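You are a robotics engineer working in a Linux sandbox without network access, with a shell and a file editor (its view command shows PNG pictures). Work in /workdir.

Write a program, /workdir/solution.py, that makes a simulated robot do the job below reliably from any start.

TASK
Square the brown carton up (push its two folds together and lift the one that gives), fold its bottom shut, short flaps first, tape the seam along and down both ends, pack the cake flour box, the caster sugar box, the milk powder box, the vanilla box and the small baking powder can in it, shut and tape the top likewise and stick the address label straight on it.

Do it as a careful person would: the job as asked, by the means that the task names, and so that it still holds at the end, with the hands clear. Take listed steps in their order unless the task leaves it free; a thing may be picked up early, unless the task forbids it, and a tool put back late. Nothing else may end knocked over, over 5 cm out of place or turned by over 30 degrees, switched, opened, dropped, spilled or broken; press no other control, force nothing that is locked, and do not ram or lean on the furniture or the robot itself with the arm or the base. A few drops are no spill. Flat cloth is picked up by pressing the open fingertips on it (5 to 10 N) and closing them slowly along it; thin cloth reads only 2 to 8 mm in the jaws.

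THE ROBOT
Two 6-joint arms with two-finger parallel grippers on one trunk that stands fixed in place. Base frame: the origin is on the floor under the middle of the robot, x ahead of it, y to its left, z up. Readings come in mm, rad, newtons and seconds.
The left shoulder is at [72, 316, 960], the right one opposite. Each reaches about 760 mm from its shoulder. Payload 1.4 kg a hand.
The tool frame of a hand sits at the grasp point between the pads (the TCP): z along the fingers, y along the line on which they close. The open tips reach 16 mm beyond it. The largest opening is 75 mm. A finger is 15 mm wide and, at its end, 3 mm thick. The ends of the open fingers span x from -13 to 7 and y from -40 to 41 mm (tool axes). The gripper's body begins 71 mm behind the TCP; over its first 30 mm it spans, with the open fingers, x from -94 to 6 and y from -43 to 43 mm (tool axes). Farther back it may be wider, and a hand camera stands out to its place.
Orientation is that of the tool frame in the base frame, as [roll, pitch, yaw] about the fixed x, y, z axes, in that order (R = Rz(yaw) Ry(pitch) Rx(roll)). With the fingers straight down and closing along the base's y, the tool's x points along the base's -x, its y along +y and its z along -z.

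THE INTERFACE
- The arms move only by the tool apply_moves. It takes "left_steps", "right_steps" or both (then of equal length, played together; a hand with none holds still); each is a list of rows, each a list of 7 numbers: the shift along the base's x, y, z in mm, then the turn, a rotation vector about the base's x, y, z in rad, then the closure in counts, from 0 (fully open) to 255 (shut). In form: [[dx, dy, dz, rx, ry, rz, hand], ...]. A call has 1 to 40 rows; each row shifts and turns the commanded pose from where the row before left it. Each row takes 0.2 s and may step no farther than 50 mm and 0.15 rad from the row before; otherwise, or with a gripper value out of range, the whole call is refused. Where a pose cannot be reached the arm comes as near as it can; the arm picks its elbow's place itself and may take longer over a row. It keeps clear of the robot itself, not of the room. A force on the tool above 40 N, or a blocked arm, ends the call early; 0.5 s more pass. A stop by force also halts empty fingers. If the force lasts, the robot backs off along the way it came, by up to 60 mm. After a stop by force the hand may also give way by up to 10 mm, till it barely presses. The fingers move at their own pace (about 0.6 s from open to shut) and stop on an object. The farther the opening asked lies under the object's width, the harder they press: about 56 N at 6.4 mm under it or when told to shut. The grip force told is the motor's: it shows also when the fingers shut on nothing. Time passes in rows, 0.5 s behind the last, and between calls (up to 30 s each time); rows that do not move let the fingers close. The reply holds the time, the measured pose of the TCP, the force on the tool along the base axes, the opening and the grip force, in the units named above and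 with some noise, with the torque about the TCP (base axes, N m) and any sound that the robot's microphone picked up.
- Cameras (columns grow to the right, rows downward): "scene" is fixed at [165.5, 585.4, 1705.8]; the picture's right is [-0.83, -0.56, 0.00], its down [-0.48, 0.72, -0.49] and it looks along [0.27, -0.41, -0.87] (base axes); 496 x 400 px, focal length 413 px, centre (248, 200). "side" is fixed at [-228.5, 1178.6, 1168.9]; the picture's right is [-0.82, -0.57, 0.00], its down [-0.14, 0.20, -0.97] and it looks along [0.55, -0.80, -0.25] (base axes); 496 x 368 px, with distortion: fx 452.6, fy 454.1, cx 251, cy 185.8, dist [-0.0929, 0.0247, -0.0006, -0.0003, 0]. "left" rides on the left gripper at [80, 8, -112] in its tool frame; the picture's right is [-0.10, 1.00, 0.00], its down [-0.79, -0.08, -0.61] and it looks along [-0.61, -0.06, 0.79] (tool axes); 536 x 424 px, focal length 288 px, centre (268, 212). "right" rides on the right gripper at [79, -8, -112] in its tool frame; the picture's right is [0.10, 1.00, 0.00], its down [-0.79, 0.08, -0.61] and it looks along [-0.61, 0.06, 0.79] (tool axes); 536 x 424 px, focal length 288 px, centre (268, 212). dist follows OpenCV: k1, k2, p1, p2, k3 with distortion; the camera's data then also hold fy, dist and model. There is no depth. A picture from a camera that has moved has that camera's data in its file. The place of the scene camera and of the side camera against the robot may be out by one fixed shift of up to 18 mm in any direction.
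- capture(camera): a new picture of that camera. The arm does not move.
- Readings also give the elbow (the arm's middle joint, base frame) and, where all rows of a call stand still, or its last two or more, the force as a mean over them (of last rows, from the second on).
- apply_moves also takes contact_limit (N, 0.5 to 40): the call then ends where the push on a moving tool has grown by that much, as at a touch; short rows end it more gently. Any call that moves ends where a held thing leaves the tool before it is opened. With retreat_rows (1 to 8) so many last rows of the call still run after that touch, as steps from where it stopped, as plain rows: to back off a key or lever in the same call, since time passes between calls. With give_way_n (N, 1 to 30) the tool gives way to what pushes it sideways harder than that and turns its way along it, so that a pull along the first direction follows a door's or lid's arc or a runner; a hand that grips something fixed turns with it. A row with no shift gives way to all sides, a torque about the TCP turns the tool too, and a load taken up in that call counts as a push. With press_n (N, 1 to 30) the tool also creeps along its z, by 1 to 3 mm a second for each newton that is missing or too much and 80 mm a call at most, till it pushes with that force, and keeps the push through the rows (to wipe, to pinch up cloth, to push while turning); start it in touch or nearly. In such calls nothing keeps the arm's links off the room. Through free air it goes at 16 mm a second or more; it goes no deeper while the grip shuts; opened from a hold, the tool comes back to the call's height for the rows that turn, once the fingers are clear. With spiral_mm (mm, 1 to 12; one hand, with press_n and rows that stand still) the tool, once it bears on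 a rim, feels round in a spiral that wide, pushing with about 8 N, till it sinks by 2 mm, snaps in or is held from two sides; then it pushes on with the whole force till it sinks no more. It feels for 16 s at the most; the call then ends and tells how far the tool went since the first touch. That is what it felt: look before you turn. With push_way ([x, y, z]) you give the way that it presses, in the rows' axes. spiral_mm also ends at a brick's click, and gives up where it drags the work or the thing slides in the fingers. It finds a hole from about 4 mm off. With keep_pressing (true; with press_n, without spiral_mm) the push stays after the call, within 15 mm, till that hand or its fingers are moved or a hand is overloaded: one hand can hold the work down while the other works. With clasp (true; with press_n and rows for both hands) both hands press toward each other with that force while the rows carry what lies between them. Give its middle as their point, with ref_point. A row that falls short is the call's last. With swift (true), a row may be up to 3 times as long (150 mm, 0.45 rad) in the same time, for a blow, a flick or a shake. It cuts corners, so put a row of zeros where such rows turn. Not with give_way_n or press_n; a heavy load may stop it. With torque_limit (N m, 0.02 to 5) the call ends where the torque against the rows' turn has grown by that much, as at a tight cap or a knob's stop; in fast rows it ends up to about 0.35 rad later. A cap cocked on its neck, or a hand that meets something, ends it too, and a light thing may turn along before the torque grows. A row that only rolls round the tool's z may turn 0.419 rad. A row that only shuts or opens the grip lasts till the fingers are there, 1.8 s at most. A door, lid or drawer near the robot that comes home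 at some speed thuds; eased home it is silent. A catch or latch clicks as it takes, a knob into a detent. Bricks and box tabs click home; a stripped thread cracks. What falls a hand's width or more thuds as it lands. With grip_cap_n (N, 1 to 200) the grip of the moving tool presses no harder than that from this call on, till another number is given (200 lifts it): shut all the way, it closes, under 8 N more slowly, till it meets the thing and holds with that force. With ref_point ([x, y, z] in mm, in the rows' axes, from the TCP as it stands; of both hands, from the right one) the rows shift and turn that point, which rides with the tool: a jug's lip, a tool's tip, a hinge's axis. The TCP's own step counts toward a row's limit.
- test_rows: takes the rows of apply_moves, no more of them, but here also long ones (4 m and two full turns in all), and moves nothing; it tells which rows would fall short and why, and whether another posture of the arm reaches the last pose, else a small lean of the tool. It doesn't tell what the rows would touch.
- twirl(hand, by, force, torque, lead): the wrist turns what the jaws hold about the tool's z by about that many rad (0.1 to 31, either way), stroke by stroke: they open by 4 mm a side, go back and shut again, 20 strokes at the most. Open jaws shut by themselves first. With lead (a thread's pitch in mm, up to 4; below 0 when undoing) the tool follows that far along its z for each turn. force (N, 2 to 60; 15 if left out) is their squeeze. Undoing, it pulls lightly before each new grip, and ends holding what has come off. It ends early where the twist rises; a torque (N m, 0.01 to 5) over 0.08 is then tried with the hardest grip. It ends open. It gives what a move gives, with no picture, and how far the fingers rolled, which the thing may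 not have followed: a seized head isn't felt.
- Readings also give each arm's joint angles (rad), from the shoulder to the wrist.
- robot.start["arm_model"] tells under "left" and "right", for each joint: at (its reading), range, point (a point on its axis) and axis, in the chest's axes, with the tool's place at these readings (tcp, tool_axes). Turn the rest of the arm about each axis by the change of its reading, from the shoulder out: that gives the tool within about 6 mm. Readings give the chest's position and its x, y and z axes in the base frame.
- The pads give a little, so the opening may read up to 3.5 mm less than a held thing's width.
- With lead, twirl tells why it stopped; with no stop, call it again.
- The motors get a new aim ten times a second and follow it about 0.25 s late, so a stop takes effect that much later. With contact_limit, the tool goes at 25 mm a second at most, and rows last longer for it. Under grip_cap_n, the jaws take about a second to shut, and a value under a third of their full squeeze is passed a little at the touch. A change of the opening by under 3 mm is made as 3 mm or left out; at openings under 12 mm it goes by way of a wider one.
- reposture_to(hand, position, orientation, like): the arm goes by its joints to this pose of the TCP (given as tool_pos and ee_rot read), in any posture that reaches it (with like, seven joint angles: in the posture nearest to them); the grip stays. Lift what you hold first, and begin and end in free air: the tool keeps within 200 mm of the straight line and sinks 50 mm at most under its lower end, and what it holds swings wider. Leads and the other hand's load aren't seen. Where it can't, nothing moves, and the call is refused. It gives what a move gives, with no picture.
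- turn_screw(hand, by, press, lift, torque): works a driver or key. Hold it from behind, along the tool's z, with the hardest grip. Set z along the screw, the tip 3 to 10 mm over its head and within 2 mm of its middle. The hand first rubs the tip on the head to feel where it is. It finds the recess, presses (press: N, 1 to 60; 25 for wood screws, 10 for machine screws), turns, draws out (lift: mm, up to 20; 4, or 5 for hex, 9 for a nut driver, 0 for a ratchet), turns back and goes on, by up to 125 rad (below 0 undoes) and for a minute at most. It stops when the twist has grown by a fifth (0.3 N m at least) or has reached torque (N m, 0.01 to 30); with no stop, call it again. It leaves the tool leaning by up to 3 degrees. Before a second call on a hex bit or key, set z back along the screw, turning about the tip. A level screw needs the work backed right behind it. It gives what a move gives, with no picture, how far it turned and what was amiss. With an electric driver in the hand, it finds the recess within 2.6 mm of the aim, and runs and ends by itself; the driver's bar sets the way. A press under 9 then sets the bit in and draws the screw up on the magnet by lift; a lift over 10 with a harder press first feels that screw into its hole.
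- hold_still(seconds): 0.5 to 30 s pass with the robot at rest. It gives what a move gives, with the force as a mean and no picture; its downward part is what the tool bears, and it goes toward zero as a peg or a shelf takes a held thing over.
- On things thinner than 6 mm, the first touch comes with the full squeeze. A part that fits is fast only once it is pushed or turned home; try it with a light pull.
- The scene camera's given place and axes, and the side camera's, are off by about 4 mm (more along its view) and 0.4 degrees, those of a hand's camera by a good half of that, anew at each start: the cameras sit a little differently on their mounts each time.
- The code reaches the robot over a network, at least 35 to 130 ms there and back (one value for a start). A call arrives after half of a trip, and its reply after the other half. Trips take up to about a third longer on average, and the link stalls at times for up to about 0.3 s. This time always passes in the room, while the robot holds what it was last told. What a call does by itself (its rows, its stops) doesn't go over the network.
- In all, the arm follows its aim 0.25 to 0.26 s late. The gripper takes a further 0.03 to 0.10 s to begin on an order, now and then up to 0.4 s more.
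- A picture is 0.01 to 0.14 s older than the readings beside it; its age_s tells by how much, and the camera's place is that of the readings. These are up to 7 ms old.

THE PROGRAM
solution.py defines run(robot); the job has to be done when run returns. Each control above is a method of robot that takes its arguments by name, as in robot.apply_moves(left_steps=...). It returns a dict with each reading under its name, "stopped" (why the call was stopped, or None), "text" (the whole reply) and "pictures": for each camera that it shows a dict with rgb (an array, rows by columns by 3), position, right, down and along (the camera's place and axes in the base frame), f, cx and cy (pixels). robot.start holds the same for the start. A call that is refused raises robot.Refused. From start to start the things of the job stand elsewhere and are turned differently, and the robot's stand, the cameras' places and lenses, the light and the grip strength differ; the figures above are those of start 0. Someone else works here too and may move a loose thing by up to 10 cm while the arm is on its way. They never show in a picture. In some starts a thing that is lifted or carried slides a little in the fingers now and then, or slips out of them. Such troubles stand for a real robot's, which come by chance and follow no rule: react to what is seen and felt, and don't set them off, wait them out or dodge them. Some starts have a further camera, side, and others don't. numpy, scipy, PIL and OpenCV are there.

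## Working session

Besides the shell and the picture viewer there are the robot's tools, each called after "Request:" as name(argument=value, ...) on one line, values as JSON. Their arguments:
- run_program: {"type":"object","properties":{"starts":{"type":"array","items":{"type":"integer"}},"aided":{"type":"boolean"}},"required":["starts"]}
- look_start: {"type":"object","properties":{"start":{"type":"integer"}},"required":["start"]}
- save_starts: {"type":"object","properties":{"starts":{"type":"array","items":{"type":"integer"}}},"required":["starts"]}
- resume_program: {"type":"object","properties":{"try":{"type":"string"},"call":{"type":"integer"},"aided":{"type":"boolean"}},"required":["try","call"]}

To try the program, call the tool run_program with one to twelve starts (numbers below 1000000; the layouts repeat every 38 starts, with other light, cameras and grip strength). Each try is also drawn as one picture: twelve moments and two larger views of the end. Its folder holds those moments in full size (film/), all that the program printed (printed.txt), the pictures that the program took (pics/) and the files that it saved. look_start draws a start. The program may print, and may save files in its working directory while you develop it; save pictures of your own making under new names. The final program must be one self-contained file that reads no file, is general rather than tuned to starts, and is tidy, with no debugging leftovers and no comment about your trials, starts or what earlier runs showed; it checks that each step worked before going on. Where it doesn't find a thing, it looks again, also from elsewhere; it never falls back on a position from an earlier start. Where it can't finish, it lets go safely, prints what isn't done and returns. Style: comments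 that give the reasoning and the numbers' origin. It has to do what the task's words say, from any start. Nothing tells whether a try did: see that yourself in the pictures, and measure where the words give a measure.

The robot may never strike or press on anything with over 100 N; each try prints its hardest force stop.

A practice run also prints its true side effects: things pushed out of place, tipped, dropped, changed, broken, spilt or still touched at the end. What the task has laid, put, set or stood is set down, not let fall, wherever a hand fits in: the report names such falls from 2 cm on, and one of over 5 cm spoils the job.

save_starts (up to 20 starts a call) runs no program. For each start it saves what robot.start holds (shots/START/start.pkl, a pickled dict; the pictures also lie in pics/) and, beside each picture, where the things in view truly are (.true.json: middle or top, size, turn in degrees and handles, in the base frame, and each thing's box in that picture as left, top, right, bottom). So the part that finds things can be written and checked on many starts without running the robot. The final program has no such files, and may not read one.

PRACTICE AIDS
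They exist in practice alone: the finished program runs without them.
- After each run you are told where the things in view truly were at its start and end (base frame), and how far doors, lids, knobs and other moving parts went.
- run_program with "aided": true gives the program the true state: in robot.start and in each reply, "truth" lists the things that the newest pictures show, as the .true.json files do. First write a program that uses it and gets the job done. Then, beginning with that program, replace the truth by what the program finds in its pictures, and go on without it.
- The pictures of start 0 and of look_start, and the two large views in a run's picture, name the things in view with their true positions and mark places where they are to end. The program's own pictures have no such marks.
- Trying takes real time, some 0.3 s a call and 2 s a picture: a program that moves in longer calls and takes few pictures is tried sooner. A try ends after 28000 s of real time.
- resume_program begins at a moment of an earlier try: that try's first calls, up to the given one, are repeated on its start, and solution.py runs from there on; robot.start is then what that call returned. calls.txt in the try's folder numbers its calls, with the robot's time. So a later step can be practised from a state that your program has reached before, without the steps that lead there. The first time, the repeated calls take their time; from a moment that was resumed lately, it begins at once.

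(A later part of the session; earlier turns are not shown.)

```bash
cd /workdir && cat src/b_room.py src/c_sight.py src/e_things.py
```

```text
# ----------------------------------------------------------------------------------------------
# Keeping clear: the things are boxes, and an arm is a cloud of points and balls.
# ----------------------------------------------------------------------------------------------
TABLE = 740.0


class Box:
    def __init__(self, p, R, size):
        self.p, self.R, self.size = np.asarray(p, float), R, np.asarray(size, float)

    def corners(self):
        return self.p + (np.array(list(product((-0.5, 0.5), repeat=3))) * self.size) @ self.R.T


def gaps(balls, boxes):
    """The least distance from balls (x, y, z, radius) to each box; below zero they are inside."""
    axes = np.array([box.R for box in boxes])
    local = balls[:, :3] @ axes - np.einsum("bi,bij->bj", np.array([box.p for box in boxes]), axes)[:, None]
    over = np.abs(local) - np.array([box.size for box in boxes])[:, None] / 2
    return (np.linalg.norm(np.maximum(over, 0), axis=2) + np.minimum(over.max(2), 0) - balls[:, 3]).min(1)


def apartness(a, b):
    return (cdist(a[:, :3], b[:, :3]) - a[:, 3:] - b[:, 3]).min()


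def carried(balls, p, R):
    return np.column_stack([p + balls[:, :3] @ R.T, balls[:, 3]])


def rod(a, b, radius, count):
    return np.column_stack([np.linspace(a, b, count), np.full(count, radius)])


# The gripper in tool axes, as stated and as measured in the scene camera's pictures: a finger is a
# wedge from its 20 x 3 mm end to its 110 x 25 mm root; behind come rail, motor and camera.
FINGER = np.vstack([rod((x0, y0, 16), (x1, y1, -58), 0, 8) for y0, y1 in ((0, 0), (3, 25))
                    for x0, x1 in zip(np.linspace(-13, 7, 5), np.linspace(-107, 7, 5))])
HAND_BODY = np.vstack([rod((x, -33, -75), (x, 33, -75), 12, 5) for x in np.linspace(-88, -6, 5)]
                      + [rod((-44, 0, -110), (-44, 0, -170), 30, 3), rod((-83, 0, -98), (-83, 0, -98), 18, 1),
                         rod((0, 0, -122), (55, 0, -122), 8, 4), rod((82, -8, -123), (82, 8, -123), 21, 2)])


def arm_balls(hand, q, width, held=None):
    """The arm from the elbow on, with what it holds (balls in tool axes)."""
    p, R, points, axes = chain(hand, q)
    finger, normal = FINGER + [0, width / 2, 0, 0], -SIDE[hand] * axes[4]
    on_tool = [finger, finger * [1, -1, 1, 1], HAND_BODY] + ([] if held is None else [held])
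    knuckle = points[3] - 40 * normal
    return np.vstack([carried(np.vstack(on_tool), p, R), rod(points[4] - 70 * normal, points[4] - 40 * normal, 32, 2),
                      rod(knuckle - 14 * axes[3], knuckle + 14 * axes[3], 35, 2), rod(points[2], points[3], 30, 8)])


class Room:
    """The things round the arms, each a list of boxes under its name."""

    def __init__(self):
        # The robot's beam is taken 8 mm larger all round, as the robot keeps its arms that far from it.
        square = np.eye(3)
        self.things = {"table": [Box((700, 0, TABLE - 50), square, (1060, 1800, 100))],
                       "robot": [Box((34, 0, 830), square, (284, 856, 82)), Box((0, 0, 1300), square, (70, 70, 900))]}

    def boxes(self, but=()):
        return [box for name, boxes in self.things.items() if name not in but for box in boxes]

    def clearance(self, balls, others=None, but=()):
        least = gaps(balls, self.boxes(but)).min()
        if others is not None:
            least = min(least, apartness(balls, others))
        return least

    def route(self, arm, goal, others):
        """Postures that take an arm to a goal, with as wide a margin as can be had."""
        for margin, leeway in ((24, 2), (12, 5), (5, 10)):
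            way = self.way_with(margin, leeway, arm, goal, others)
            if way:
                return way
        raise Trouble(f"the {arm.hand} arm finds no free way to {np.round(goal[0])}")

    def way_with(self, margin, leeway, arm, goal, others):
        """Near an end that has less than the margin, what it has less the leeway will do.

        The shortest way over a net of postures is tried, and where it fails that link is struck out.
        """
        hand, width = arm.hand, max(arm.width, 75 * (1 - arm.grip / 255))

        def free(q):
            return self.clearance(arm_balls(hand, q, width, arm.held), others)

        ends = [joints_for(hand, *pose[:2])[0] for pose in (arm.aim, goal)]
        allowed = [(pose, free(q)) for pose, q in zip((arm.aim, goal), ends)]

        def fine(q):
            here = pose_at(hand, q)
            return free(q) >= min(margin, *(have - leeway + 0.2 * np.linalg.norm(here[0] - pose[0]) for pose, have in allowed))

        def steps(a, b):
            count = int(np.abs((b - a) * JOINT_LEVER).sum() / 22) + 1
            return [a + (b - a) * (k + 1) / count for k in range(count)]

        dice, nodes, verdicts = np.random.default_rng(0), list(ends), {}
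        for spread in (0, 0.12, 0.25, 0.4, 0.5):
            if spread:
                near = [joints_for(hand, p + far * way, R)[0] for p, R in (arm.aim[:2], goal[:2]) for far in (250 * spread, 500 * spread)
                        for way in (Z, -R[:, 2], unit(Z - R[:, 2]), SIDE[hand] * Y, unit(SIDE[hand] * Y - R[:, 2]), -X, X)]
                near += [ends[0] + dice.uniform(-0.1, 1.1) * (ends[1] - ends[0]) + dice.normal(0, spread, 6) for _ in range(50)]
                nodes += [q for q in np.clip(near, *(JOINT_RANGE + [0.06, -0.06]).T)
                          if joints_for(hand, *pose_at(hand, q))[1] > 0.03 and fine(q)]
            lengths = cdist(np.array(nodes) * JOINT_LEVER, np.array(nodes) * JOINT_LEVER) + 40
            for _ in range(120):
                for (i, j), good in verdicts.items():
                    lengths[i, j] *= good
                before = dijkstra(lengths, indices=0, return_predecessors=True)[1]
                if before[1] < 0:
                    break
                way = [1]
                while way[0] != 0:
                    way.insert(0, before[way[0]])
                for i, j in zip(way, way[1:]):
                    if (i, j) not in verdicts:
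                        between_them = steps(nodes[i], nodes[j])
                        verdicts[i, j] = verdicts[j, i] = all(map(fine, between_them[1::2] + between_them[::2]))
                    if not verdicts[i, j]:
                        break
                else:
                    return [nodes[i] for i in way]
        return None
# ----------------------------------------------------------------------------------------------
# Seeing: a thing of known shape is laid over the pictures so that its edges fall on theirs.
# ----------------------------------------------------------------------------------------------
# The twelve edges of a unit cube: their ends, and the normals of the two faces that meet there.
CUBE_FACES = np.array([[a * u, b * v] for u, v in ((Y, Z), (Z, X), (X, Y)) for a, b in product((-1, 1), repeat=2)])
CUBE_ENDS = np.array([[(u + v + s * cross(u, v)) / 2 for s in (-1, 1)] for u, v in CUBE_FACES])


def box_edges(boxes):
    return (np.vstack([box.p + (CUBE_ENDS * box.size) @ box.R.T for box in boxes] + [np.zeros((0, 2, 3))]),
            np.vstack([CUBE_FACES @ box.R.T for box in boxes] + [np.zeros((0, 2, 3))]))


def ring_edges(middle, radius, facing):
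    """A level circle as edges of some 6 mm; facing is 1 for a top's rim and -1 for a foot's."""
    count = int(radius)
    angles = np.linspace(0, 2 * np.pi, count + 1)
    out = np.column_stack([np.cos(angles), np.sin(angles), 0 * angles])
    rim = middle + radius / np.cos(np.pi / count) * out
    return np.stack([rim[:-1], rim[1:]], 1), np.stack([(out[:-1] + out[1:]) / 2, np.tile(facing * Z, (count, 1))], 1)


class Thing:
    """A rigid thing. In its own axes: boxes and rings that show as edges, and boxes for its bulk.

    A coloured one has paint: its hue (degrees), its least saturation, and points that show them.
    """

    paint = None
    spread = (10, 10, 3, 0, 0, 6)    # how far a first guess of its figures (see changed) may be off

    def __init__(self, p, parts=(), rings=(), bulk=None, paint=None):
        self.p, self.R, self.parts, self.bulk, self.paint = vec(*p), np.eye(3), parts, bulk or parts, paint
        self.own_edges = [np.vstack(rows) for rows in zip(box_edges(parts), *(ring_edges(*ring) for ring in rings))]

    pose = property(lambda self: (self.p, self.R))

    def but(self, **changes):
        other = copy(self)
        vars(other).update(changes)
        return other

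    def at(self, p, R):
        return self.but(p=p, R=R)

    def changed(self, by):
        """Shifted by the first three figures (mm) and turned by the next three (degrees)."""
        return self.at(self.p + by[:3], turned(np.radians(by[3:6])) @ self.R)

    def placed(self, boxes):
        return [Box(self.p + self.R @ box.p, self.R @ box.R, box.size) for box in boxes]

    def boxes(self):
        return self.placed(self.bulk)

    def solids(self):
        return self.placed(self.parts)

    def edges(self):
        return self.p + self.own_edges[0] @ self.R.T, self.own_edges[1] @ self.R.T

    def variants(self):
        return [self]

    def matched(self, views, others):
        return fitted(self, self.spread, views, others)

    def refined(self, views, corrected, others):
        return self, corrected


def crossed(starts, ends, boxes):
    """Which of the straight lines from starts to ends touch one of the boxes."""
    if not boxes:
        return np.zeros(len(starts), bool)
    axes, half = np.array([box.R for box in boxes]), np.array([box.size for box in boxes])[:, None] / 2
    start, way = (starts - np.array([box.p for box in boxes])[:, None]) @ axes, (ends - starts) @ axes + 1e-9
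    low, high = (-half - start) / way, (half - start) / way
    enter, leave = np.minimum(low, high).max(2), np.maximum(low, high).min(2)
    return ((enter < leave) & (leave > 0) & (enter < 1)).any(0)


class Spots:
    """Points along a thing's edges, step mm apart, but for edges that lie flush with another face."""

    def __init__(self, thing, step=8.0, only=None):
        ends, faces = thing.edges()
        counts = np.round(np.linalg.norm(ends[:, 1] - ends[:, 0], axis=1) / step + 0.05).astype(int)
        counts = np.maximum(counts, np.linalg.norm(ends[:, 1] - ends[:, 0], axis=1) > 5)
        if only is not None:
            counts *= np.isin(np.arange(len(counts)), only)
        edge = np.repeat(np.arange(len(counts)), counts)
        share = (np.arange(len(edge)) - (np.cumsum(counts) - counts)[edge] + 0.5) / counts[edge]
        points, self.solids = ends[edge, 0] + share[:, None] * (ends[edge, 1] - ends[edge, 0]), thing.solids()
        beyond = [points + 1.2 * faces[edge, k] - 0.6 * faces[edge, 1 - k] for k in (0, 1)]
        kept = ~(crossed(beyond[0], beyond[0], self.solids) | crossed(beyond[1], beyond[1], self.solids))
        self.edge, self.share, self.points, self.faces = edge[kept], share[kept, None], points[kept], faces[edge[kept]]
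        self.along = ends[self.edge, 1] - ends[self.edge, 0]
        self.along /= np.linalg.norm(self.along, axis=1, keepdims=True)

    def on(self, thing):
        """The same points, on the thing as changed."""
        ends = thing.edges()[0][self.edge]
        return ends[:, 0] + self.share * (ends[:, 1] - ends[:, 0])

    def unhidden(self, view, others):
        facing = np.einsum("nki,ni->nk", self.faces, view.p - self.points).max(1) > 0
        return facing & ~crossed(self.points + 0.4 * self.faces.sum(1), view.p, self.solids + others)

    def seen(self, view, others):
        """The numbers of the points that a picture shows, their pixels, and the edges' normals there."""
        pixels = view.project(self.points)
        which = np.flatnonzero(view.shows(pixels) & self.unhidden(view, others))
        along = view.project(self.points[which] + self.along[which]) - pixels[which]
        return which, pixels[which], along[:, ::-1] * [-1, 1] / (np.linalg.norm(along, axis=1, keepdims=True) + 1e-9)


def edge_strength(gradients, normals):
    """How clear an edge with these normals is (0 to 1); the table's grain makes about 0.02 a pixel."""
    x, y = normals[..., :1], normals[..., 1:]
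    across, along = gradients[..., :3] * x + gradients[..., 3:] * y, gradients[..., 3:] * x - gradients[..., :3] * y
    steep = np.maximum(np.linalg.norm(across, axis=-1) - 1.5 * np.linalg.norm(along, axis=-1), 0)
    return steep / (steep + 0.035)


def nearest_edges(view, pixels, normals, reach):
    """For each pixel, how far along its normal the likeliest edge within about reach lies, and its strength."""
    offsets = np.arange(-np.ceil(2 * reach) - 1, np.ceil(2 * reach) + 1.1, 0.5 if reach < 2 else 1)
    lines, along = pixels[:, None] + offsets[:, None] * normals[:, None], normals[:, None, ::-1] * [-1, 1]
    strength = edge_strength(sum(view.gradients_at(lines + k * along) for k in (-2, 0, 2)) / 3, normals[:, None])
    before, here, after = strength[:, :-2], strength[:, 1:-1], strength[:, 2:]
    peaks = here * (here >= before) * (here > after)
    best = np.arange(len(pixels)), (peaks * np.exp(-0.5 * (offsets[1:-1] / reach) ** 2)).argmax(1)
    between_steps = (after - before)[best] / np.maximum(2 * (2 * here - before - after)[best], 1e-6)
    return offsets[1:-1][best[1]] + np.clip(between_steps, -0.5, 0.5) * (offsets[1] - offsets[0]), peaks[best]


def support(thing, views, others, only=None, reach=1.2):
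    """The summed strength of the pictures' edges that lie on the thing's, and the number of points seen."""
    spots, total, count = Spots(thing, only=only), 0.0, 0
    for view in views:
        _, pixels, normals = spots.seen(view, others)
        if len(pixels):
            offset, strength = nearest_edges(view, pixels, normals, reach)
            total, count = total + strength @ np.exp(-0.5 * (offset / reach) ** 2), count + len(pixels)
    return total, count


def edge_equations(thing, free, views, others, reach):
    """Normal matrix and gradient of the edges' misfit, over the thing's free figures and the cameras' poses."""
    spots, count = Spots(thing), int(free.sum())
    slopes = np.stack([spots.on(thing.changed(0.1 * one)) - spots.points for one in np.eye(len(free))[free]], 2) / 0.1
    matrix, gradient = np.zeros((count + 6 * len(views),) * 2), np.zeros(count + 6 * len(views))
    for i, view in enumerate(views):
        which, pixels, normals = spots.seen(view, others)
        if len(which):
            offset, strength = nearest_edges(view, pixels, normals, reach)
            by_point, by_camera = (np.einsum("nk,nki->ni", normals, s) for s in pixel_slopes(view, spots.points[which]))
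            rows = np.hstack([np.einsum("ni,nij->nj", by_point, slopes[which]), by_camera])
            weight = strength / (1 + (offset / reach) ** 2) / reach ** 2
            mine = np.r_[:count, count + 6 * i:count + 6 * i + 6]
            matrix[np.ix_(mine, mine)] += rows.T * weight @ rows
            gradient[mine] -= rows.T @ (weight * offset)
    return matrix, gradient


def fitted(thing, spread, views, others, reaches=(4, 3, 3, 2, 2, 1.5, 1.2, 1, 1)):
    """The thing moved onto the edges, and the pictures' poses with the play that this shows.

    spread tells by how much each of the thing's figures may be off.
    """
    spread = np.asarray(spread, float)
    free, views = spread > 0, [copy(view) for view in views]
    stiffness = block_diag(np.diag(spread[free] ** -2), *(np.linalg.inv(view.doubt) for view in views))
    moved, count = np.zeros(len(stiffness)), int(free.sum())
    for reach in reaches:
        matrix, gradient = edge_equations(thing, free, views, others, reach)
        step = -np.linalg.solve(matrix + stiffness, gradient + stiffness @ moved)
        moved += step
        thing = thing.changed(np.eye(len(free))[free].T @ step[:count])
        for view, own in zip(views, step[count:].reshape(-1, 6)):
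            view.p, view.R = view.p + own[:3], turned(own[3:]) @ view.R
    return thing, views


# For a thing close to a hand, seen by its camera: what counts is its place relative to the hand.
ON_HAND, CLOSE_REACHES = np.diag(np.repeat([0.3, 0.001], 3) ** 2), (8, 6, 4, 3, 3, 2, 2, 1.5, 1.2, 1)


def paint_shown(thing, view, shifts=np.zeros((1, 3))):
    """For each shift, how far the picture has the thing's colour where it would then be (0 to 1)."""
    if thing.paint is None:
        return np.zeros(len(shifts))
    hue, saturation, points = thing.paint
    return view.coloured(view.project(thing.p + points @ thing.R.T + shifts[:, None]), hue, saturation).mean(1)


def likeliest(thing, views, shifts, turns, count):
    """The best few, with their scores, of all places that a thing takes by these shifts and turns (degrees) about the upright."""
    scores = np.zeros((len(turns), len(shifts)))
    for k, turn in enumerate(turns):
        turned_thing = thing.changed(vec(0, 0, 0, 0, 0, turn))
        spots = Spots(turned_thing, 14.0)
        for view in views:
            which = spots.unhidden(view, [])
            points = spots.points[which] + shifts[:, None]
            middle = spots.points[which] + shifts.mean(0)
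            along = view.project(middle + spots.along[which]) - view.project(middle)
            scores[k] += view.near_edges(view.project(points), np.arctan2(along[:, 1], along[:, 0])).sum(1)
            scores[k] += 0.6 * len(middle) * paint_shown(turned_thing, view, shifts)
    found = []
    for _ in range(count):
        k, j = np.unravel_index(scores.argmax(), scores.shape)
        found.append((scores[k, j], thing.changed(np.r_[shifts[j], 0, 0, turns[k]])))
        scores[np.ix_(np.abs(turns - turns[k]) < 7, np.linalg.norm(shifts - shifts[j], axis=1) < 14)] = -np.inf
    return found


def grid(ahead, across, step):
    """Level shifts of up to so many mm ahead or back, and to either side."""
    return np.array(list(product(*(step * np.arange(-int(far / step), int(far / step) + 1) for far in (ahead, across)), [0.0])))


def merit(thing, views, others):
    """How well the pictures bear a thing out. Chance gives up to 0.4 or so; little in view counts as little."""
    total, seen = np.transpose([support(thing, [view], others) for view in views])
    colour = seen @ [paint_shown(thing, view)[0] for view in views]
    return (total.sum() if thing.paint is None else 0.6 * total.sum() + 0.7 * colour) / (seen.sum() + 15)


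def found(thing, views, others, shifts, turns, count=3):
    """The best fit from among the likeliest places, and its merit."""
    guesses = [guess for variant in thing.variants() for guess in likeliest(variant, views, shifts, np.asarray(turns, float), count)]
    fits = [guess.matched(views, others) for _, guess in sorted(guesses, key=lambda pair: -pair[0])[:count]]
    best, corrected = max(fits, key=lambda fit: merit(*fit, others))
    best, corrected = best.refined(views, corrected, others)
    return best, merit(best, corrected, others)
# ----------------------------------------------------------------------------------------------
# The other things, with sizes as measured in pictures. All start at the middle of where they may be.
# ----------------------------------------------------------------------------------------------
TRAY_FLOOR, BOARD_TOP = TABLE + 4, TABLE + 8
FLOUR, SUGAR, MILK, VANILLA, CAN = "cake flour box", "caster sugar box", "milk powder box", "vanilla box", "baking powder can"


def block(middle, *size):
    return Box(middle, np.eye(3), size)


def packet(hue, *size):
    """A box on the tray. Its faces bear white labels, so its colour shows near their rims."""
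    rim = np.array([(x, y, 0.5) for x, y in product((-0.46, -0.2, 0.2, 0.46), (-0.43, 0.43))]) * size
    return Thing((450, 420, TRAY_FLOOR + size[2] / 2), [block(0 * Z, *size)], paint=(hue, 0.15, rim))


GOODS = {FLOUR: packet(219, 110, 55, 40), SUGAR: packet(341, 90, 50, 35), MILK: packet(135, 70, 45, 30),
         VANILLA: packet(274, 75, 30, 28),
         # Of the can, the borders of the orange on its lid and side show best.
         CAN: Thing((450, 420, TRAY_FLOOR + 20), (), [(20 * Z, 20.5, 1), (13 * Z, 24.6, -1), (-16 * Z, 24.6, -1)],
                    [block(0 * Z, 50, 50, 40)], (28, 0.42, np.array(list(product((-10, 10), (-10, 10), (-5, 10))))))}
TRAY = Thing((430, 390, TABLE + 6), [block(0 * Z, 220, 320, 12)])
BOARD = Thing((470, -390, TABLE + 4), [block(0 * Z, 340, 280, 8)])
LEAFLET = Thing((660, 60, TABLE), [Box(rot(Y, 30) @ vec(1, 0, 148.5), rot(Y, 30), (2, 420, 297))],
                bulk=[Box(rot(Y, 30) @ vec(20, 0, 148.5), rot(Y, 30), (40, 420, 297))])
TABLE_EDGE = Thing((290, 0, TABLE), [block(0 * Z, 0.2, 900, 0.2)])
FEEDER = Thing((420, -450, BOARD_TOP + 37), [block(0 * Z, 107, 119, 73)])
LABEL_LENGTH, LABEL_WIDTH = 114.0, 76.0
# Its glaring white looks larger than it is, and so nearer: the label's height is not left to the fit.
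LABEL = Thing((390, -450, BOARD_TOP + 75), [block(0 * Z, LABEL_LENGTH, LABEL_WIDTH, 0.4)]).but(spread=(10, 10, 0, 0, 0, 6))
# The tape gun lies on its side: x from the handle to the roller, z up. Tape runs from the roll over the roller.
ROLL, ROLLER, HANDLE = vec(35.5, 9.3, 0), vec(142, -50, 0), vec(-87.5, -17, 0)
GUN = Thing((480, -300, BOARD_TOP + 29), [block(HANDLE, 127, 21, 28)],
            [(ROLL + 23.7 * Z, 53, 1), (ROLL + 23.7 * Z, 37.4, 1), (ROLLER + 24 * Z, 12, 1)],
            [block(HANDLE, 127, 22, 28), block(ROLL, 100, 100, 58), block(vec(115, -38, 0), 78, 48, 56)],
            (0, 0.3, np.array([ROLL + vec(x, y, 24) for x, y in product((-18, 18), repeat=2)]
                              + [HANDLE + vec(x, 0, 10) for x in (-50, -17, 17, 50)])))


def flat_carton():
    """The carton as it comes: bottom flaps toward the robot, the end walls risen by 2 degrees."""
    return Carton(vec(450, 20, TABLE + CARD + WIDE / 2 * sind(2)), np.column_stack([Y, -Z, -X]), 2.0)


def bulk_of(things, but):
    return [box for name, thing in things.items() if name != but for box in thing.boxes()]
```

```bash
cd /workdir && cat src/d_carton.py src/f_poses.py src/i_shut.py
```

```text
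# ----------------------------------------------------------------------------------------------
# The carton: four walls round a parallelogram, and eight flaps. Sizes as measured in pictures.
# ----------------------------------------------------------------------------------------------
LONG, WIDE, HIGH, FLAP, CARD = 220.0, 150.0, 101.0, 75.0, 3.5
UP, DOWN = 1, -1
NEAR, FAR = "near", "far"
WALLS = (LEFT, RIGHT, NEAR, FAR)
OUTWARD = {LEFT: 1, RIGHT: -1, NEAR: 1, FAR: -1}
OPPOSITE = {**OTHER, NEAR: FAR, FAR: NEAR}
FLAPS = list(product((UP, DOWN), WALLS))


class Carton(Thing):
    """Middle p, and axes R: along the seam to the left, toward the robot, and up to the end being worked on.

    skew is the angle by which the end walls have risen from flat (90 degrees: square), and flaps
    holds how far each (end, wall) flap is folded in (90 degrees: shut). taped names the ends that are.
    """

    def __init__(self, p, R, skew=90.0):
        self.p, self.R, self.skew, self.flaps, self.taped = p, R, skew, dict.fromkeys(FLAPS, 0.0), ()

    along = property(lambda self: unit(self.R[:, 0] * [1, 1, 0]))
    away = property(lambda self: cross(self.along, Z))
    stands = property(lambda self: abs(self.R[2, 2]) > 0.5)
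    # Short flaps that are folded in keep the walls square; without them the carton shears at a touch.
    firm = property(lambda self: any(min(self.flaps[end, hand] for hand in SIDE) > 45 for end in (UP, DOWN)))
    top = property(lambda self: self.p + (HIGH / 2 + CARD) * Z)

    def changed(self, by):
        """As for any thing; further figures change the skew and then the flaps' angles."""
        by = np.pad(by, (0, 15 - len(by)))
        return super().changed(by).but(skew=self.skew + by[6], flaps={key: self.flaps[key] + more for key, more in zip(FLAPS, by[7:])})

    def folded(self, **angles):
        """With the named upper flaps at these angles."""
        return self.but(flaps={**self.flaps, **{(UP, wall): angle for wall, angle in angles.items()}})

    def put(self, x, y, heading):
        """Slid to this place, with the seam at this azimuth."""
        return self.at(vec(x, y, self.p[2]), rot(Z, heading - azimuth(self.along)) @ self.R)

    def resting(self, gap=0.0):
        """Raised or lowered till its lowest corner is this far over the table."""
        return self.at(self.p + (TABLE + gap - min(box.corners()[:, 2].min() for box in self.boxes())) * Z, self.R)

    def ends_swapped(self):
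        """The same carton, with its sides named as after half a turn about the upright."""
        return self.but(R=self.R * [-1, -1, 1], flaps={(end, wall): self.flaps[end, OPPOSITE[wall]] for end, wall in FLAPS})

    def faces_swapped(self):
        """The same carton, with its sides named as after half a turn about the seam."""
        return self.but(R=self.R * [1, -1, -1], skew=180 - self.skew, taped=tuple(-end for end in self.taped),
                        flaps={(end, wall): self.flaps[-end, wall if wall in SIDE else OPPOSITE[wall]] for end, wall in FLAPS})

    def wall(self, name):
        """The middle of a wall's inner face, its outward normal, its direction and its width."""
        (along, toward, up), s = self.R.T, OUTWARD[name]
        across = toward * sind(self.skew) + along * cosd(self.skew)
        if name in SIDE:
            return self.p + s * LONG / 2 * along, s * cross(across, up), across, WIDE
        return self.p + s * WIDE / 2 * across, s * toward, along, LONG

    def flap(self, wall, angle=None, end=UP):
        """The middle of a flap's crease, the way from there to its free edge, and its outward normal."""
        angle = self.flaps[end, wall] if angle is None else angle
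        (middle, out, _, _), up = self.wall(wall), end * self.R[:, 2]
        # The short flaps' creases lie one card's thickness farther in, so that the long ones shut over them.
        crease = middle + (HIGH / 2 - CARD * (wall in SIDE)) * up
        return crease, up * cosd(angle) - out * sind(angle), out * cosd(angle) + up * sind(angle)

    def boxes(self):
        """The flaps in the order of FLAPS, then the walls."""
        panels = []
        for end, wall in FLAPS:
            crease, way, normal = self.flap(wall, end=end)
            width = WIDE - 2 * CARD if wall in SIDE else LONG
            panels.append(Box(crease + FLAP / 2 * way + CARD / 2 * normal, frame(way, y=normal), (width, CARD, FLAP)))
        for middle, out, _, width in map(self.wall, WALLS):
            panels.append(Box(middle + CARD / 2 * out, frame(self.R[:, 2], y=out), (width, CARD, HIGH)))
        return panels

    solids = boxes

    def edges(self):
        return box_edges(self.boxes())

    def variants(self):
        return [self.but(skew=self.skew + more) for more in ((0, -8, 8, -16, 16) if self.stands and not self.firm else (0,))]

    def matched(self, views, others):
        if not self.stands:
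            return fitted(self, (10, 10, 2 + 4 * abs(sind(2 * self.skew)), 0, 0, 6, 0.1 * (self.skew - 2)), views, others)
        return fitted(self, (8, 8, 2, 0, 0, 4, 5), views, others, (4, 3, 2, 1.5))

    def refined(self, views, corrected, others):
        """The card's two faces give twin edges, so the fit is also begun 6 mm off. Flaps spring back by
        amounts that differ, so each loose upper one is tried at all angles, with a bonus for the expected one."""
        if not self.stands:
            return self, corrected
        starts = (self.changed(np.r_[6 * way, 0, 0, 0]) for way in (self.along, self.away, -self.along, -self.away))
        carton, corrected = max([(self, corrected), *(start.matched(views, others) for start in starts)], key=lambda fit: merit(*fit, others))
        for k, wall in enumerate(() if UP in self.taped else WALLS):
            def score(angle):
                total, seen = support(carton.folded(**{wall: angle}), corrected, others, range(12 * k, 12 * k + 12), 2.0)
                return total - 0.33 * seen + 8 * (abs(angle - self.flaps[UP, wall]) < 12)
            carton = carton.folded(**{wall: max(np.arange(-44, 105, 4.0), key=score)})
        flaps = [(4 if end == UP else 2) * (end not in self.taped) for end, _ in FLAPS]
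        return fitted(carton, (5, 5, 2, 0.7, 0.7, 3, 4, *flaps), views, others, (3, 2, 2, 1.5, 1.2, 1))
# ----------------------------------------------------------------------------------------------
# How the hands meet the things. The angles keep the gripper's body and camera off the flaps.
# ----------------------------------------------------------------------------------------------
TIP = vec(-3, 0, 16)       # the middle of the shut fingers' end
TIP_CORNERS = np.array(list(product((-13, 7), (-3, 3), (16.0,))))
TOE = vec(7, 0, 16)        # the end of the fingers' straight side
SOLE = vec(-57, 0, -17)    # the middle of their sloping side, which is 110 mm long


def with_point(p, R, point=TIP):
    """The pose that puts a point of the tool at p."""
    return p - R @ point, R


def touching(p, normal, R):
    """The pose in which the shut fingers' foremost corner meets, at p, a face with this normal."""
    return with_point(p, R, TIP_CORNERS[np.argmin(TIP_CORNERS @ (normal @ R))])


def shifted(pose, by):
    return pose[0] + by, pose[1]


def backed(pose, by):
    return shifted(pose, -by * pose[1][:, 2])


def leaning(hand, along, lean, tilt):
    """Fingers down and closing along a line, their tips leant inward along it and tilted away from the robot."""
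    away = cross(along, Z)
    return rot(along, -tilt) @ rot(away, -SIDE[hand] * lean) @ pointing(0, azimuth(away))


def short_flap_push(carton, hand, angle, tilt, gap=0.0):
    """The fingertip on a short flap, 56 mm from the crease; the hand rights itself as it goes into the carton."""
    crease, way, normal = carton.flap(hand, angle)
    R = leaning(hand, carton.along, np.interp(angle, (-25, 0, 90, 150, 170), (42, 36, 24, 2, -4)), np.interp(angle, (45, 120), (tilt, 10)))
    return with_point(crease + 56 * way + (CARD + gap) * normal - 20 * carton.away, R, TIP - 3 * SIDE[hand] * Y)


def short_flap_splay(carton, hand, angle, tilt, gap=0.0):
    """The fingertip on a short flap's inner face."""
    crease, way, normal = carton.flap(hand, angle)
    R = leaning(hand, carton.along, np.interp(angle or 0, (-110, 0), (20, 2)), tilt)
    return touching(crease + 56 * way - gap * normal - 15 * (hand == RIGHT) * carton.away, -normal, R)


def flap_pinch(carton, wall, angle, lean, aside, out, bend=0.0):
    """The left jaws round a long flap, aside of its middle and so far out from its crease, leant from its left end."""
    crease, way, normal = carton.flap(wall, angle)
    inward, along = -way * cosd(bend) - normal * sind(bend), carton.R[:, 0]
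    return (crease + out * way + CARD / 2 * normal + aside * along,
            frame(inward * cosd(lean) - along * sind(lean), x=along * cosd(lean) + inward * sind(lean)))


def from_the_end(hand, along, lean):
    """Fingers closing across the seam, leant in from the hand's own end of it."""
    return frame(-Z * cosd(lean) - SIDE[hand] * along * sind(lean), x=SIDE[hand] * along)


def sole_down(p, toe_way, lean):
    """The sloping side laid level at p, the tips toward toe_way: a press 110 mm long."""
    return with_point(p, rot(toe_way, -lean) @ frame(toe_way * sind(37) - Z * cosd(37), x=toe_way), SOLE)


def astride(carton, height, lean):
    """The left fingertips to either side of the seam, 25 mm from its left end."""
    return with_point(carton.top + 85 * carton.along + height * Z, from_the_end(LEFT, carton.along, lean), TOE)


def holding(thing, hold):
    """The tool's pose when it has a thing there; hold is the thing's pose in tool axes."""
    R = thing.R @ hold[1].T
    return thing.p - R @ hold[0], R


def hold_of(thing, pose):
    return pose[1].T @ (thing.p - pose[0]), pose[1].T @ thing.R


def gun_grasp(gun):
    """The handle taken close behind the roll, where the gun droops least, with the camera toward the roller."""
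    return gun.p + gun.R @ vec(-42, HANDLE[1], -6), frame(-gun.R[:, 2], x=gun.R[:, 0])


def gun_pivot_grasp(gun, cant=0, tilt=10):
    """The handle taken the other way round, as the wrist's range allows it where the gun lies."""
    return gun.p + gun.R @ vec(-72, HANDLE[1], 0), gun.R @ rot(X, cant) @ pointing(tilt)


def gun_on(carton, along, height, rake, aside=0.0):
    """The gun with its roller's middle at this place over the seam; with a rake of 0 it points straight down."""
    ahead = -Z * cosd(rake) - carton.along * sind(rake)
    R = np.column_stack([ahead, cross(carton.R[:, 1], ahead), carton.R[:, 1]])
    return GUN.at(carton.top + along * carton.along + height * Z + aside * carton.away - R @ ROLLER, R)


def end_clasp(hand, p, along, gap, tilt):
    """A fingertip on an end wall, on the line through p."""
    s = SIDE[hand]
    return touching(p + s * (LONG / 2 + CARD + gap) * along, s * along, rot(Z, -s * 12) @ leaning(hand, along, 38, tilt))
# ----------------------------------------------------------------------------------------------
# Folding an end shut. Each flap is creased beyond its place and held, since it springs back.
# ----------------------------------------------------------------------------------------------
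SHORT_TILTS = {LEFT: (22, 10, 34), RIGHT: (26, 36, 46)}
SHORT_FLAP = {hand: Work(lambda carton, tilt, hand=hand: [{hand: short_flap_push(carton, hand, angle, tilt)} for angle in (-10, 45, 90, 120, 160)],
                         SHORT_TILTS[hand]) for hand in SIDE}
FLAT_ENOUGH = 84    # a long flap jams against the side of a short one that stands up more than this


def fold_short_flaps(job, deep):
    """Both at once, so that the pushes cancel and the light carton stays where it is."""
    arrange(job, SHORT_FLAP.values(), shutting(job))
    carton = job.carton
    tilts = {hand: job.choose(SHORT_FLAP[hand])[0] for hand in SIDE}

    def stage(angles, gap=0.0):
        return {hand: short_flap_push(carton, hand, angle, tilts[hand], gap) for hand, angle in zip(SIDE, np.broadcast_to(angles, 2))}

    first = [carton.flaps[UP, hand] for hand in SIDE]
    for arm in job.arm.values():
        arm.grip = SHUT
    job.approach(stage(first, 22))
    job.lead_both(*map(stage, np.linspace(first, [deep, deep], 10)), speed=90, wait=2)
    job.pause(CREEP)
    rest = 0.55 * deep
    job.lead_both(*map(stage, np.linspace(deep, rest - 10, 5)[1:]), stage(rest - 10, 30), speed=90)
    carton = job.locate(CARTON, carton.folded(left=rest, right=rest))
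    require(min(carton.flaps[UP, hand] for hand in SIDE) > 52, "a short flap is not folded")


def end_pinch(carton, wall, angle):
    """The left jaws round a long flap's end: turned about the seam, they bend it without pushing the carton."""
    return flap_pinch(carton, wall, angle, 76 if wall == NEAR else 79, 98, 55)


# The far flap cannot go as far as the near one, for the hand would meet that.
CREASED_TO = {NEAR: (74, 70, 66), FAR: (54, 50, 46)}
CREASE = {wall: Work(lambda carton, angle, wall=wall: [{LEFT: backed(end_pinch(carton, wall, share * angle), by)}
                                                       for share, by in ((0, 50), (0, 0), (0.6, 50), (0.5, 0), (1, 0))],
                     CREASED_TO[wall]) for wall in (NEAR, FAR)}


def short_flap_hold(carton, twist, lean, height):
    """The right hand's sloping side across both short flaps, out of the near flap's way."""
    return sole_down(carton.top + 31 * carton.away + height * Z, rot(Z, twist) @ carton.away, lean)


HOLD_SHORT_FLAPS = Work(lambda carton, lean, twist: [{RIGHT: short_flap_hold(carton, twist, lean, height)} for height in (-6, 80)],
                        (10, 15), (88, 80, 96))


def crease(job, wall):
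    flaps = job.carton.flaps
    # Over the goods the short flaps cannot be creased enough to stay down: the right hand holds them.
    hold = max(flaps[UP, NEAR], flaps[UP, FAR]) < 20 and min(flaps[UP, hand] for hand in SIDE) < FLAT_ENOUGH
    arrange(job, [CREASE[wall]] + [HOLD_SHORT_FLAPS] * int(hold), [CREASE[FAR], FLATTEN, *TAPING])
    carton, arm, (most,) = job.carton, job.arm[LEFT], job.choose(CREASE[wall])
    first, rest = carton.flaps[UP, wall], 0.58 * most
    goals = {LEFT: backed(end_pinch(carton, wall, first), 48)}
    if hold:
        lean, twist = job.choose(HOLD_SHORT_FLAPS)
        job.arm[RIGHT].grip, job.arm[RIGHT].touch = SHUT, SOLE
        job.approach({RIGHT: short_flap_hold(carton, twist, lean, 62)})
        job.lead(RIGHT, short_flap_hold(carton, twist, lean, 35), (*short_flap_hold(carton, twist, lean, -6), -4 * Z), speed=60, wait=1)
        job.note(CARTON, carton.folded(left=90, right=90))
        goals[RIGHT] = job.arm[RIGHT].aim
    arm.grip, arm.touch = jaws(32), 0 * Z
    job.approach(goals, still=(RIGHT,))
    job.lead(LEFT, end_pinch(carton, wall, first), speed=70, wait=1)
    job.grip({LEFT: SHUT}, wait=5)
    require(1 < arm.width < 6, "the fingers missed the flap")
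    # Pressing down with 5 N keeps the carton on the table.
    angles = np.linspace(first, most, 9)
    job.lead(LEFT, *((*end_pinch(carton, wall, angle), -5 * Z) for angle in angles[:5]), speed=60, wait=int(hold))
    if hold:
        job.lead(RIGHT, (*short_flap_hold(carton, twist, lean, 10), 0 * Z), short_flap_hold(carton, twist, lean, 80), speed=100)
        job.travel({RIGHT: PARKED[RIGHT]})
    job.lead(LEFT, *(end_pinch(carton, wall, angle) for angle in angles[5:]), speed=60, wait=1)
    job.pause(CREEP / 2)
    job.lead(LEFT, end_pinch(carton, wall, (most + rest) / 2), (*end_pinch(carton, wall, rest), 0 * Z), speed=70)
    job.grip({LEFT: jaws(30)}, wait=3)
    job.lead(LEFT, backed(end_pinch(carton, wall, rest), 50))
    job.locate(CARTON, job.carton.folded(**{wall: 0.5 * most}))
    require(creased(job.carton, wall), "the flap did not keep its crease")


def creased(carton, wall):
    return carton.flaps[UP, wall] > (28 if wall == NEAR else 16)


def long_flap_press(carton, twist, height, aside=0.0):
    """The left hand's sloping side across the edges of both long flaps."""
    return sole_down(carton.top + 55 * carton.along + aside * carton.away + height * Z, rot(Z, twist) @ carton.away, 15)


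FLATTEN = Work(lambda carton, twist: [{LEFT: long_flap_press(carton, twist, height)} for height in (0, 90)], (15, 5, 25))


def flatten(job):
    """Press both long flaps right down, so that they spring back no farther than the jaws can span."""
    arrange(job, [FLATTEN], TAPING)
    carton, arm, (twist,) = job.carton, job.arm[LEFT], job.choose(FLATTEN)
    near, far = carton.flaps[UP, NEAR], carton.flaps[UP, FAR]
    first, second = FLAP * cosd(min(near, far)), FLAP * cosd(max(near, far))
    # The hand follows the arc of the edge that it meets first; else friction would drag the carton along.
    aside = FLAP * (sind(near) - sind(far))
    arm.grip, arm.touch = SHUT, SOLE
    job.approach({LEFT: long_flap_press(carton, twist, first + 22, aside)})
    job.lead(LEFT, (*long_flap_press(carton, twist, first - 6, aside), -Z), speed=40, wait=1)
    job.lead(LEFT, *((*long_flap_press(carton, twist, height), -force * Z)
                     for height, force in ((second - 8, 8), (min(36, second - 16), 13), (0, 13))), speed=25, wait=1)
    job.pause(CREEP)
    job.lead(LEFT, *((*long_flap_press(carton, twist, height), -force * Z) for height, force in ((25, 3), (45, 0), (75, 0))), speed=70)
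    job.locate(CARTON, carton.folded(near=50, far=50, left=88, right=88))
    require(flattened(job.carton), "the long flaps stand up too far")


def flattened(carton):
    return min(carton.flaps[UP, NEAR], carton.flaps[UP, FAR]) > 41


def shutting(job):
    """All that is done to an end, for which one place is best."""
    return [*SHORT_FLAP.values(), *CREASE.values(), FLATTEN, *TAPING] + [HOLD_SHORT_FLAPS] * bool(job.packed)


def fold_shut(job, deep):
    """Short flaps first, bent in to deep degrees, then the long ones."""
    job.attempt("fold the short flaps", lambda: fold_short_flaps(job, deep))
    for wall in (NEAR, FAR):
        job.attempt("fold a long flap", lambda: crease(job, wall), done=lambda: creased(job.carton, wall))
    job.attempt("press the long flaps down", lambda: flatten(job), done=lambda: flattened(job.carton))
```

```bash
cd /workdir && cat src/h_erect.py
```

```text
# ----------------------------------------------------------------------------------------------
# From the flat carton to one that stands square with its bottom up.
# ----------------------------------------------------------------------------------------------
# A fold opens only if it is pushed at its hinge, between the two layers. With the hands leant in by
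# 35 degrees, the upper corner of the fingertips is there when the lower one is on the table: at the
# left fold with shut jaws, at the right one, which hovers 5 mm, with the jaws 7 mm open.
FOLD_JAWS = {LEFT: 0, RIGHT: 7}
FOLD_TIP = {hand: TOE - s * (3 + FOLD_JAWS[hand] / 2) * Y for hand, s in SIDE.items()}
CREEP = 10    # seconds in which a crease that is held gives all that it will; it then keeps 0.6 of its angle


def fold_push(carton, hand, p, tilt):
    return with_point(p, rot(carton.away, -SIDE[hand] * 35) @ pointing(tilt, azimuth(carton.away)), FOLD_TIP[hand])


def lying(carton, skew):
    """The carton risen to this skew, with its near wall still where it lies on the table."""
    risen = carton.but(skew=skew)
    return risen.at(risen.p + carton.wall(NEAR)[0] - risen.wall(NEAR)[0], risen.R)


def fold(carton, hand, offset):
    """A point on the left or right fold, so far from its middle away from the robot."""
    return carton.wall(NEAR if hand == LEFT else FAR)[0] + SIDE[hand] * LONG / 2 * carton.along + offset * carton.away


def roof_press(carton, skew, tilt, height):
    """The left fingertip on the wall that is uppermost, 70 mm from the right fold."""
    p = fold(lying(carton, skew), RIGHT, 0) + 70 * carton.along + (CARD + height) * Z
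    return with_point(p, leaning(LEFT, carton.along, 18, tilt), TOE + 3 * Y)


def opening(carton, offset, *tilts):
    """Over the folds, at them, and with the right one raised."""
    return [{hand: fold_push(carton, hand, fold(lying(carton, skew), hand, offset) + SIDE[hand] * gap * carton.along + height * Z, tilt)
             for hand, tilt in zip(SIDE, tilts)} for skew, gap, height in ((carton.skew, 6, 0), (carton.skew, 35, 48), (45, 0, 0), (100, 0, 0))]


SQUARE = Work(opening, (-25, -10, -38), (33, 21, 44), (33, 21, 44), touches=("table",))
OVERFOLD = Work(lambda carton, tilt: [{LEFT: roof_press(carton, skew, tilt, height)} for skew, height in ((95, 40), (138, 0))], (12, 22, 32))


def open_folds(job):
    """Push the folds together, and lead the right one up along its arc."""
    carton, (offset, *tilts) = job.carton, job.choose(SQUARE)
    along, flat = carton.along, carton.skew < 8

    def pose(hand, p):
        return fold_push(carton, hand, p, tilts[hand == RIGHT])

    def tip(hand):
        return job.arm[hand].point(FOLD_TIP[hand])

    def span():
        return np.linalg.norm(tip(LEFT) - tip(RIGHT))

    def go(left, *rights, force=0.0, speed=60):
        for hand, arm in job.arm.items():
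            arm.push, arm.touch = -SIDE[hand] * force * unit(left - rights[-1]), FOLD_TIP[hand]
        job.lead_both(*({LEFT: pose(LEFT, left), RIGHT: pose(RIGHT, p)} for p in rights), speed=speed, wait=1)

    left, right = fold(carton, LEFT, offset) + 5 * along, fold(carton, RIGHT, offset) - 7 * along - 1.3 * Z
    # The fingertips' corners are blunt: in touch with both folds they read 6 mm less than the folds lie apart.
    chord = np.linalg.norm(fold(carton, LEFT, 0) - fold(carton, RIGHT, 0)) - 6
    for hand, arm in job.arm.items():
        arm.grip = jaws(FOLD_JAWS[hand])
    job.approach({LEFT: pose(LEFT, left + 60 * Z), RIGHT: pose(RIGHT, right + 60 * Z)})
    go(left + 18 * Z, right + 18 * Z)
    job.settle(*SIDE, tries=2)
    # Touching the table tells its height better than pictures do. The left hand stays on it as a stop.
    go(left - 4 * Z, right - 4 * Z * flat, speed=40)
    # The right one creeps up to its fold in short steps, for its rubber would jam on the table in a long one.
    floor, rise = tip(RIGHT)[2], 0.0
    for _ in range(9):
        here, missing = tip(RIGHT), span() - chord
        if missing < 2.5:
            break
        job.lead(RIGHT, pose(RIGHT, vec(*here[:2], floor + rise) + min(missing + 4, 9) * along), speed=30, wait=1)
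        rise = min(3.0, rise + 1.5 * ((tip(RIGHT) - here) @ along < 2) - max(0, tip(RIGHT)[2] - floor - 1.5))
    left, right = tip(LEFT), vec(*tip(RIGHT)[:2], floor)
    for force, sink in ((4, 3), (9, 2)) if flat else ():
        go(left - 3 * Z, right - sink * Z, force=force)
        require(abs(span() - chord) < 8, "the fingers are not on the folds")
    left, right, closed = tip(LEFT), tip(RIGHT), span()
    hinge = right - WIDE * (Z * sind(carton.skew) - along * cosd(carton.skew))
    skew = carton.skew
    # The creases resist with 0.45 N m. Nearly flat, that takes 20 N, for want of leverage; then less and less.
    for goal, force in ((4, 15), (9, 20), (16, 17), (24, 12), (45, 6), (70, 3), (100, 3)):
        if goal > skew:
            angles = np.linspace(skew, goal, 2 + int((goal - skew) / 12))[1:]
            go(left - 2 * Z, *(hinge + WIDE * (Z * sind(angle) - along * cosd(angle)) for angle in angles), force=force)
            skew = goal
            if flat and goal <= 24:
                require(span() > closed - 20, "a finger slipped off its fold")
                require(goal < 24 or span() < closed - 4, "the fold did not give")
    carton = lying(carton, 100)
    job.note(CARTON, carton.at(carton.p + along * ((tip(RIGHT) - fold(carton, RIGHT, 0)) @ along), carton.R))


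def square_up(job):
    """Open the carton, and bend it on to its stop at 135 degrees, from where it springs back to square."""
    for _ in range(3):
        if job.carton.skew < 8 and not job.suits(OPENING_UP, job.carton):
            drag_flat(job, OPENING_UP)
    (tilt,) = job.choose(OVERFOLD)
    open_folds(job)
    carton, left, right = job.carton, job.arm[LEFT], job.arm[RIGHT]
    left.push = 0 * Z
    job.shift(LEFT, 35 * carton.along + 48 * Z)
    job.travel({LEFT: roof_press(carton, 100, tilt, 30)}, wait=1)
    job.settle(LEFT, tries=1)
    left.touch = TOE
    job.lead(LEFT, roof_press(carton, 100, tilt, 0), (*roof_press(carton, 100, tilt, -4), -2.5 * Z), speed=50, wait=1)
    right.push = 0 * Z
    job.lead(RIGHT, shifted(right.aim, -25 * carton.along), shifted(right.aim, 40 * Z - 70 * carton.along))
    job.lead(LEFT, *(roof_press(carton, skew, tilt, -5.5) for skew in np.linspace(105, 138, 6)), speed=60, wait=1)
    job.pause(CREEP + 2)
    job.lead(LEFT, *((*roof_press(carton, skew, tilt, height), 0 * Z) for skew, height in
                     ((130, -4), (122, -3), (115, -3), (108, -2), (101, -1), (95, 0), (95, 40))), speed=70)
    require(is_square(find_lying(job, 92)), "the carton sprang back out of square")


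def is_square(carton):
    return abs(carton.skew - 90) < 9


def find_lying(job, skew):
    return job.locate(CARTON, *(lying(job.carton, guess) for guess in (skew, 2, 20, 40, 60, 78, 92, 108)))


# Carrying the carton by a long flap, as (pitch, share of the way, gap to the table). An edge that dragged
# along the seam would shear the carton, so that part of the way, and the turn, come last.
LANDING = (1, 26), (1, 3), (1, -1)
RAISING = [(0, 0, 0), (11, 0, 0), (22, 0, 0), (38, 0, 3), (55, 0.35, 14), (72, 0.75, 24), *((90, *stage) for stage in LANDING)]
HOISTING = [(0, 0, 0), (0, 0, 10), (0, 0, 26), *((0, *stage) for stage in LANDING)]
SAG = 4    # degrees by which the carton's weight bends the flap that it hangs from


def pinching(states, wall, lean, aside, bends):
    """Stages that lead the carton through (state, flap's bend) pairs, with the way onto its flap before and off it after."""
    def stage(k, off=False):
        # Off the flap, the fingertips clear its edge by 10 to 20 mm. Leant more, the hand needs less reach upward.
        (state, bent), above = states[k], off and states[k][0].stands
        return {LEFT: flap_pinch(state, wall, state.flaps[UP, wall] + bent, 52 if above else lean, aside + 25 * above,
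                                 59 + 45 * off + 11 * above, bends[k]), CARTON: state}

    return [stage(0, True), *map(stage, range(len(states))), stage(-1, True)]


def carrying(carton, goal, wall, lean, aside, bend=0.0):
    """Stages that stand the carton at the goal. If it lies, it is taken by its roof's flap.

    The hand cannot lie level so near the robot: it begins steeper by bend degrees, and the flap bends that much.
    """
    turn, way = azimuth(goal.along) - azimuth(carton.along), goal.p - carton.p
    across, plan, states = way @ carton.away * carton.away, HOISTING if carton.stands else RAISING, []
    for pitch, share, gap in plan:
        R = rot(Z, share ** 3 * turn) @ rot(carton.along, pitch) @ carton.R
        states.append((carton.at(carton.p + share * across + share ** 3 * (way - across), R).resting(gap), -SAG * (gap > 0)))
    return pinching(states, wall, lean, aside, [max(bend - pitch, 0) for pitch, _, _ in plan])


def shearing(carton, wall, lean, aside):
    """Stages that square the standing carton: bent in, the flap presses the opposite edge down while its own wall is moved."""
    square = carton.but(skew=92.0)
    square = square.at(square.p + carton.wall(OPPOSITE[wall])[0] - square.wall(OPPOSITE[wall])[0], square.R)
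    return pinching([(carton, 0), (carton, 10), (square, 10), (square, 0)], wall, lean, aside, [0] * 4)


STANDING_PINCHES = list(product((NEAR, FAR), (34, 20), (-20, 20)))
LYING_PINCHES = [(FAR, lean, aside, bend) for bend in (22, 32, 40) for aside in (-20, -55, 20) for lean in (34, 22, 44)]
PICK_UP = Work(lambda carton, pinch: pinching([(lying(carton, 90), 0)], *pinch[:3], pinch[3:])[:2], LYING_PINCHES)
OPENING_UP = [SQUARE, OVERFOLD, PICK_UP]
SHEAR = Work(lambda carton, pinch: shearing(carton, *pinch), STANDING_PINCHES)


def handle(job, work, state):
    """Pinch a long flap, take the carton through the stages of this work, and let go."""
    stages, arm, lies = work.stages(state, *job.choose(work, state)), job.arm[LEFT], not job.carton.stands
    before, first, *way, landing, last, after = (stage[LEFT] for stage in stages)
    arm.grip, arm.touch = jaws(44), 0 * Z
    job.approach({LEFT: before})
    job.lead(LEFT, first, speed=70, wait=1)
    arm.grip = SHUT
    if lies:
        job.lead(LEFT, *(shifted(first, height * Z) for height in (0, 4, 10, 16)), way.pop(0), way.pop(0), speed=80, wait=1)
    else:
        job.grip({LEFT: SHUT}, wait=5)
    require(1 < arm.width < 6, "the fingers missed the flap")
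    job.note(CARTON, stages[-1][CARTON].resting())
    job.lead(LEFT, *way, speed=100, wait=2)
    job.lead(LEFT, landing, last, speed=30, wait=2)
    job.catch_up([LEFT], Z)
    job.grip({LEFT: jaws(40)}, wait=3)
    job.lead(LEFT, after, wait=1)
    job.locate(CARTON)


def carry(job, works, later):
    """Stand the carton, whether it lies or stands, where these works can be done, and if it can be the later ones too."""
    carton = job.carton
    pinches = [pinch for pinch in (STANDING_PINCHES if carton.stands else LYING_PINCHES)
               if job.ease(carrying(carton, carton, *pinch)[:2]) > 0]
    require(pinches, "the fingers cannot get at a long flap")
    way = Work(lambda goal, pinch: carrying(carton, goal, *pinch), pinches)
    upright = Carton(carton.p, np.column_stack([carton.along, -carton.away, Z])).resting()
    handle(job, way, job.standing_place([*works, way], later, upright))


def flat_press(carton, hand, tilt, out, offset, height):
    """A fingertip on the flat carton, so far out along the seam and offset away from the robot."""
    p = carton.p * [1, 1, 0] + SIDE[hand] * out * carton.along + offset * carton.away + (TABLE + 8 + height) * Z
    return touching(p, Z, leaning(hand, carton.along, min(out / 4.4, 25), tilt))


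def dragging(goal):
    return Work(lambda carton, out, offset, tilt: [{hand: flat_press(state, hand, tilt, out, offset, height) for hand in SIDE}
                                                   for state in (carton, goal) for height in (0, 40)],
                (140, 110, 88), (-15, 25), (20, 32, 44), touches=("table",))


def drag_flat(job, works):
    """Drag the flat carton by two fingertips to where these works can be done."""
    carton = job.carton
    rim = np.array([(x, y, 0, 0.0) for x, y in product(np.linspace(-185, 185, 13), np.linspace(-125, 125, 9)) if abs(x) > 180 or abs(y) > 120])

    def gap(state):
        axes = np.column_stack([state.along, -state.away, Z])
        return job.room.clearance(carried(rim, vec(*state.p[:2], TABLE + 4), axes), but=(CARTON, "table"))

    places, heading = [], azimuth(carton.along)
    for dx, dy, turn in product(range(-75, 76, 15), range(-60, 61, 12), range(-28, 29, 7)):
        state = carton.put(carton.p[0] + dx, carton.p[1] + dy, heading + turn)
        if gap(state) > 4 and gap(carton.put(*(state.p + carton.p)[:2] / 2, heading + turn / 2)) > min(4, gap(carton)) - 2:
            places.append((state, (np.hypot(dx, dy) + 2 * abs(turn)) / 1500 + np.exp((job.table_edge + 100 - state.p[0]) / 8)))
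    goal = job.best_place(works, places)
    require(goal, "there is no place on the table where the carton can be opened")
    if distance(goal.pose, carton.pose) < 1:
        return
    out, offset, tilt = job.choose(dragging(goal))

    def stage(state, height, force):
        # The card slides on the table at 0.3 of the load; the rubber tips hold on it at more.
        drag = 0.3 * force * (state is goal) * (goal.p - carton.p) / (np.linalg.norm(goal.p - carton.p) + 10)
        return {hand: (*flat_press(state, hand, tilt, out, offset, height), drag - force * Z) for hand in SIDE}

    for arm in job.arm.values():
        arm.grip, arm.touch = SHUT, TIP
    job.approach({hand: flat_press(carton, hand, tilt, out, offset, 40) for hand in SIDE})
    job.lead_both(stage(carton, 0, 0), stage(carton, -3, 3), speed=40, wait=1)
    job.lead_both(stage(goal, -3, 3), speed=40, wait=2)
    job.catch_up(SIDE, X + Y)
    job.relax()
    job.lead_both({hand: shifted(arm.aim, 40 * Z) for hand, arm in job.arm.items()}, speed=80)
    job.note(CARTON, goal)
    find_lying(job, carton.skew)
```

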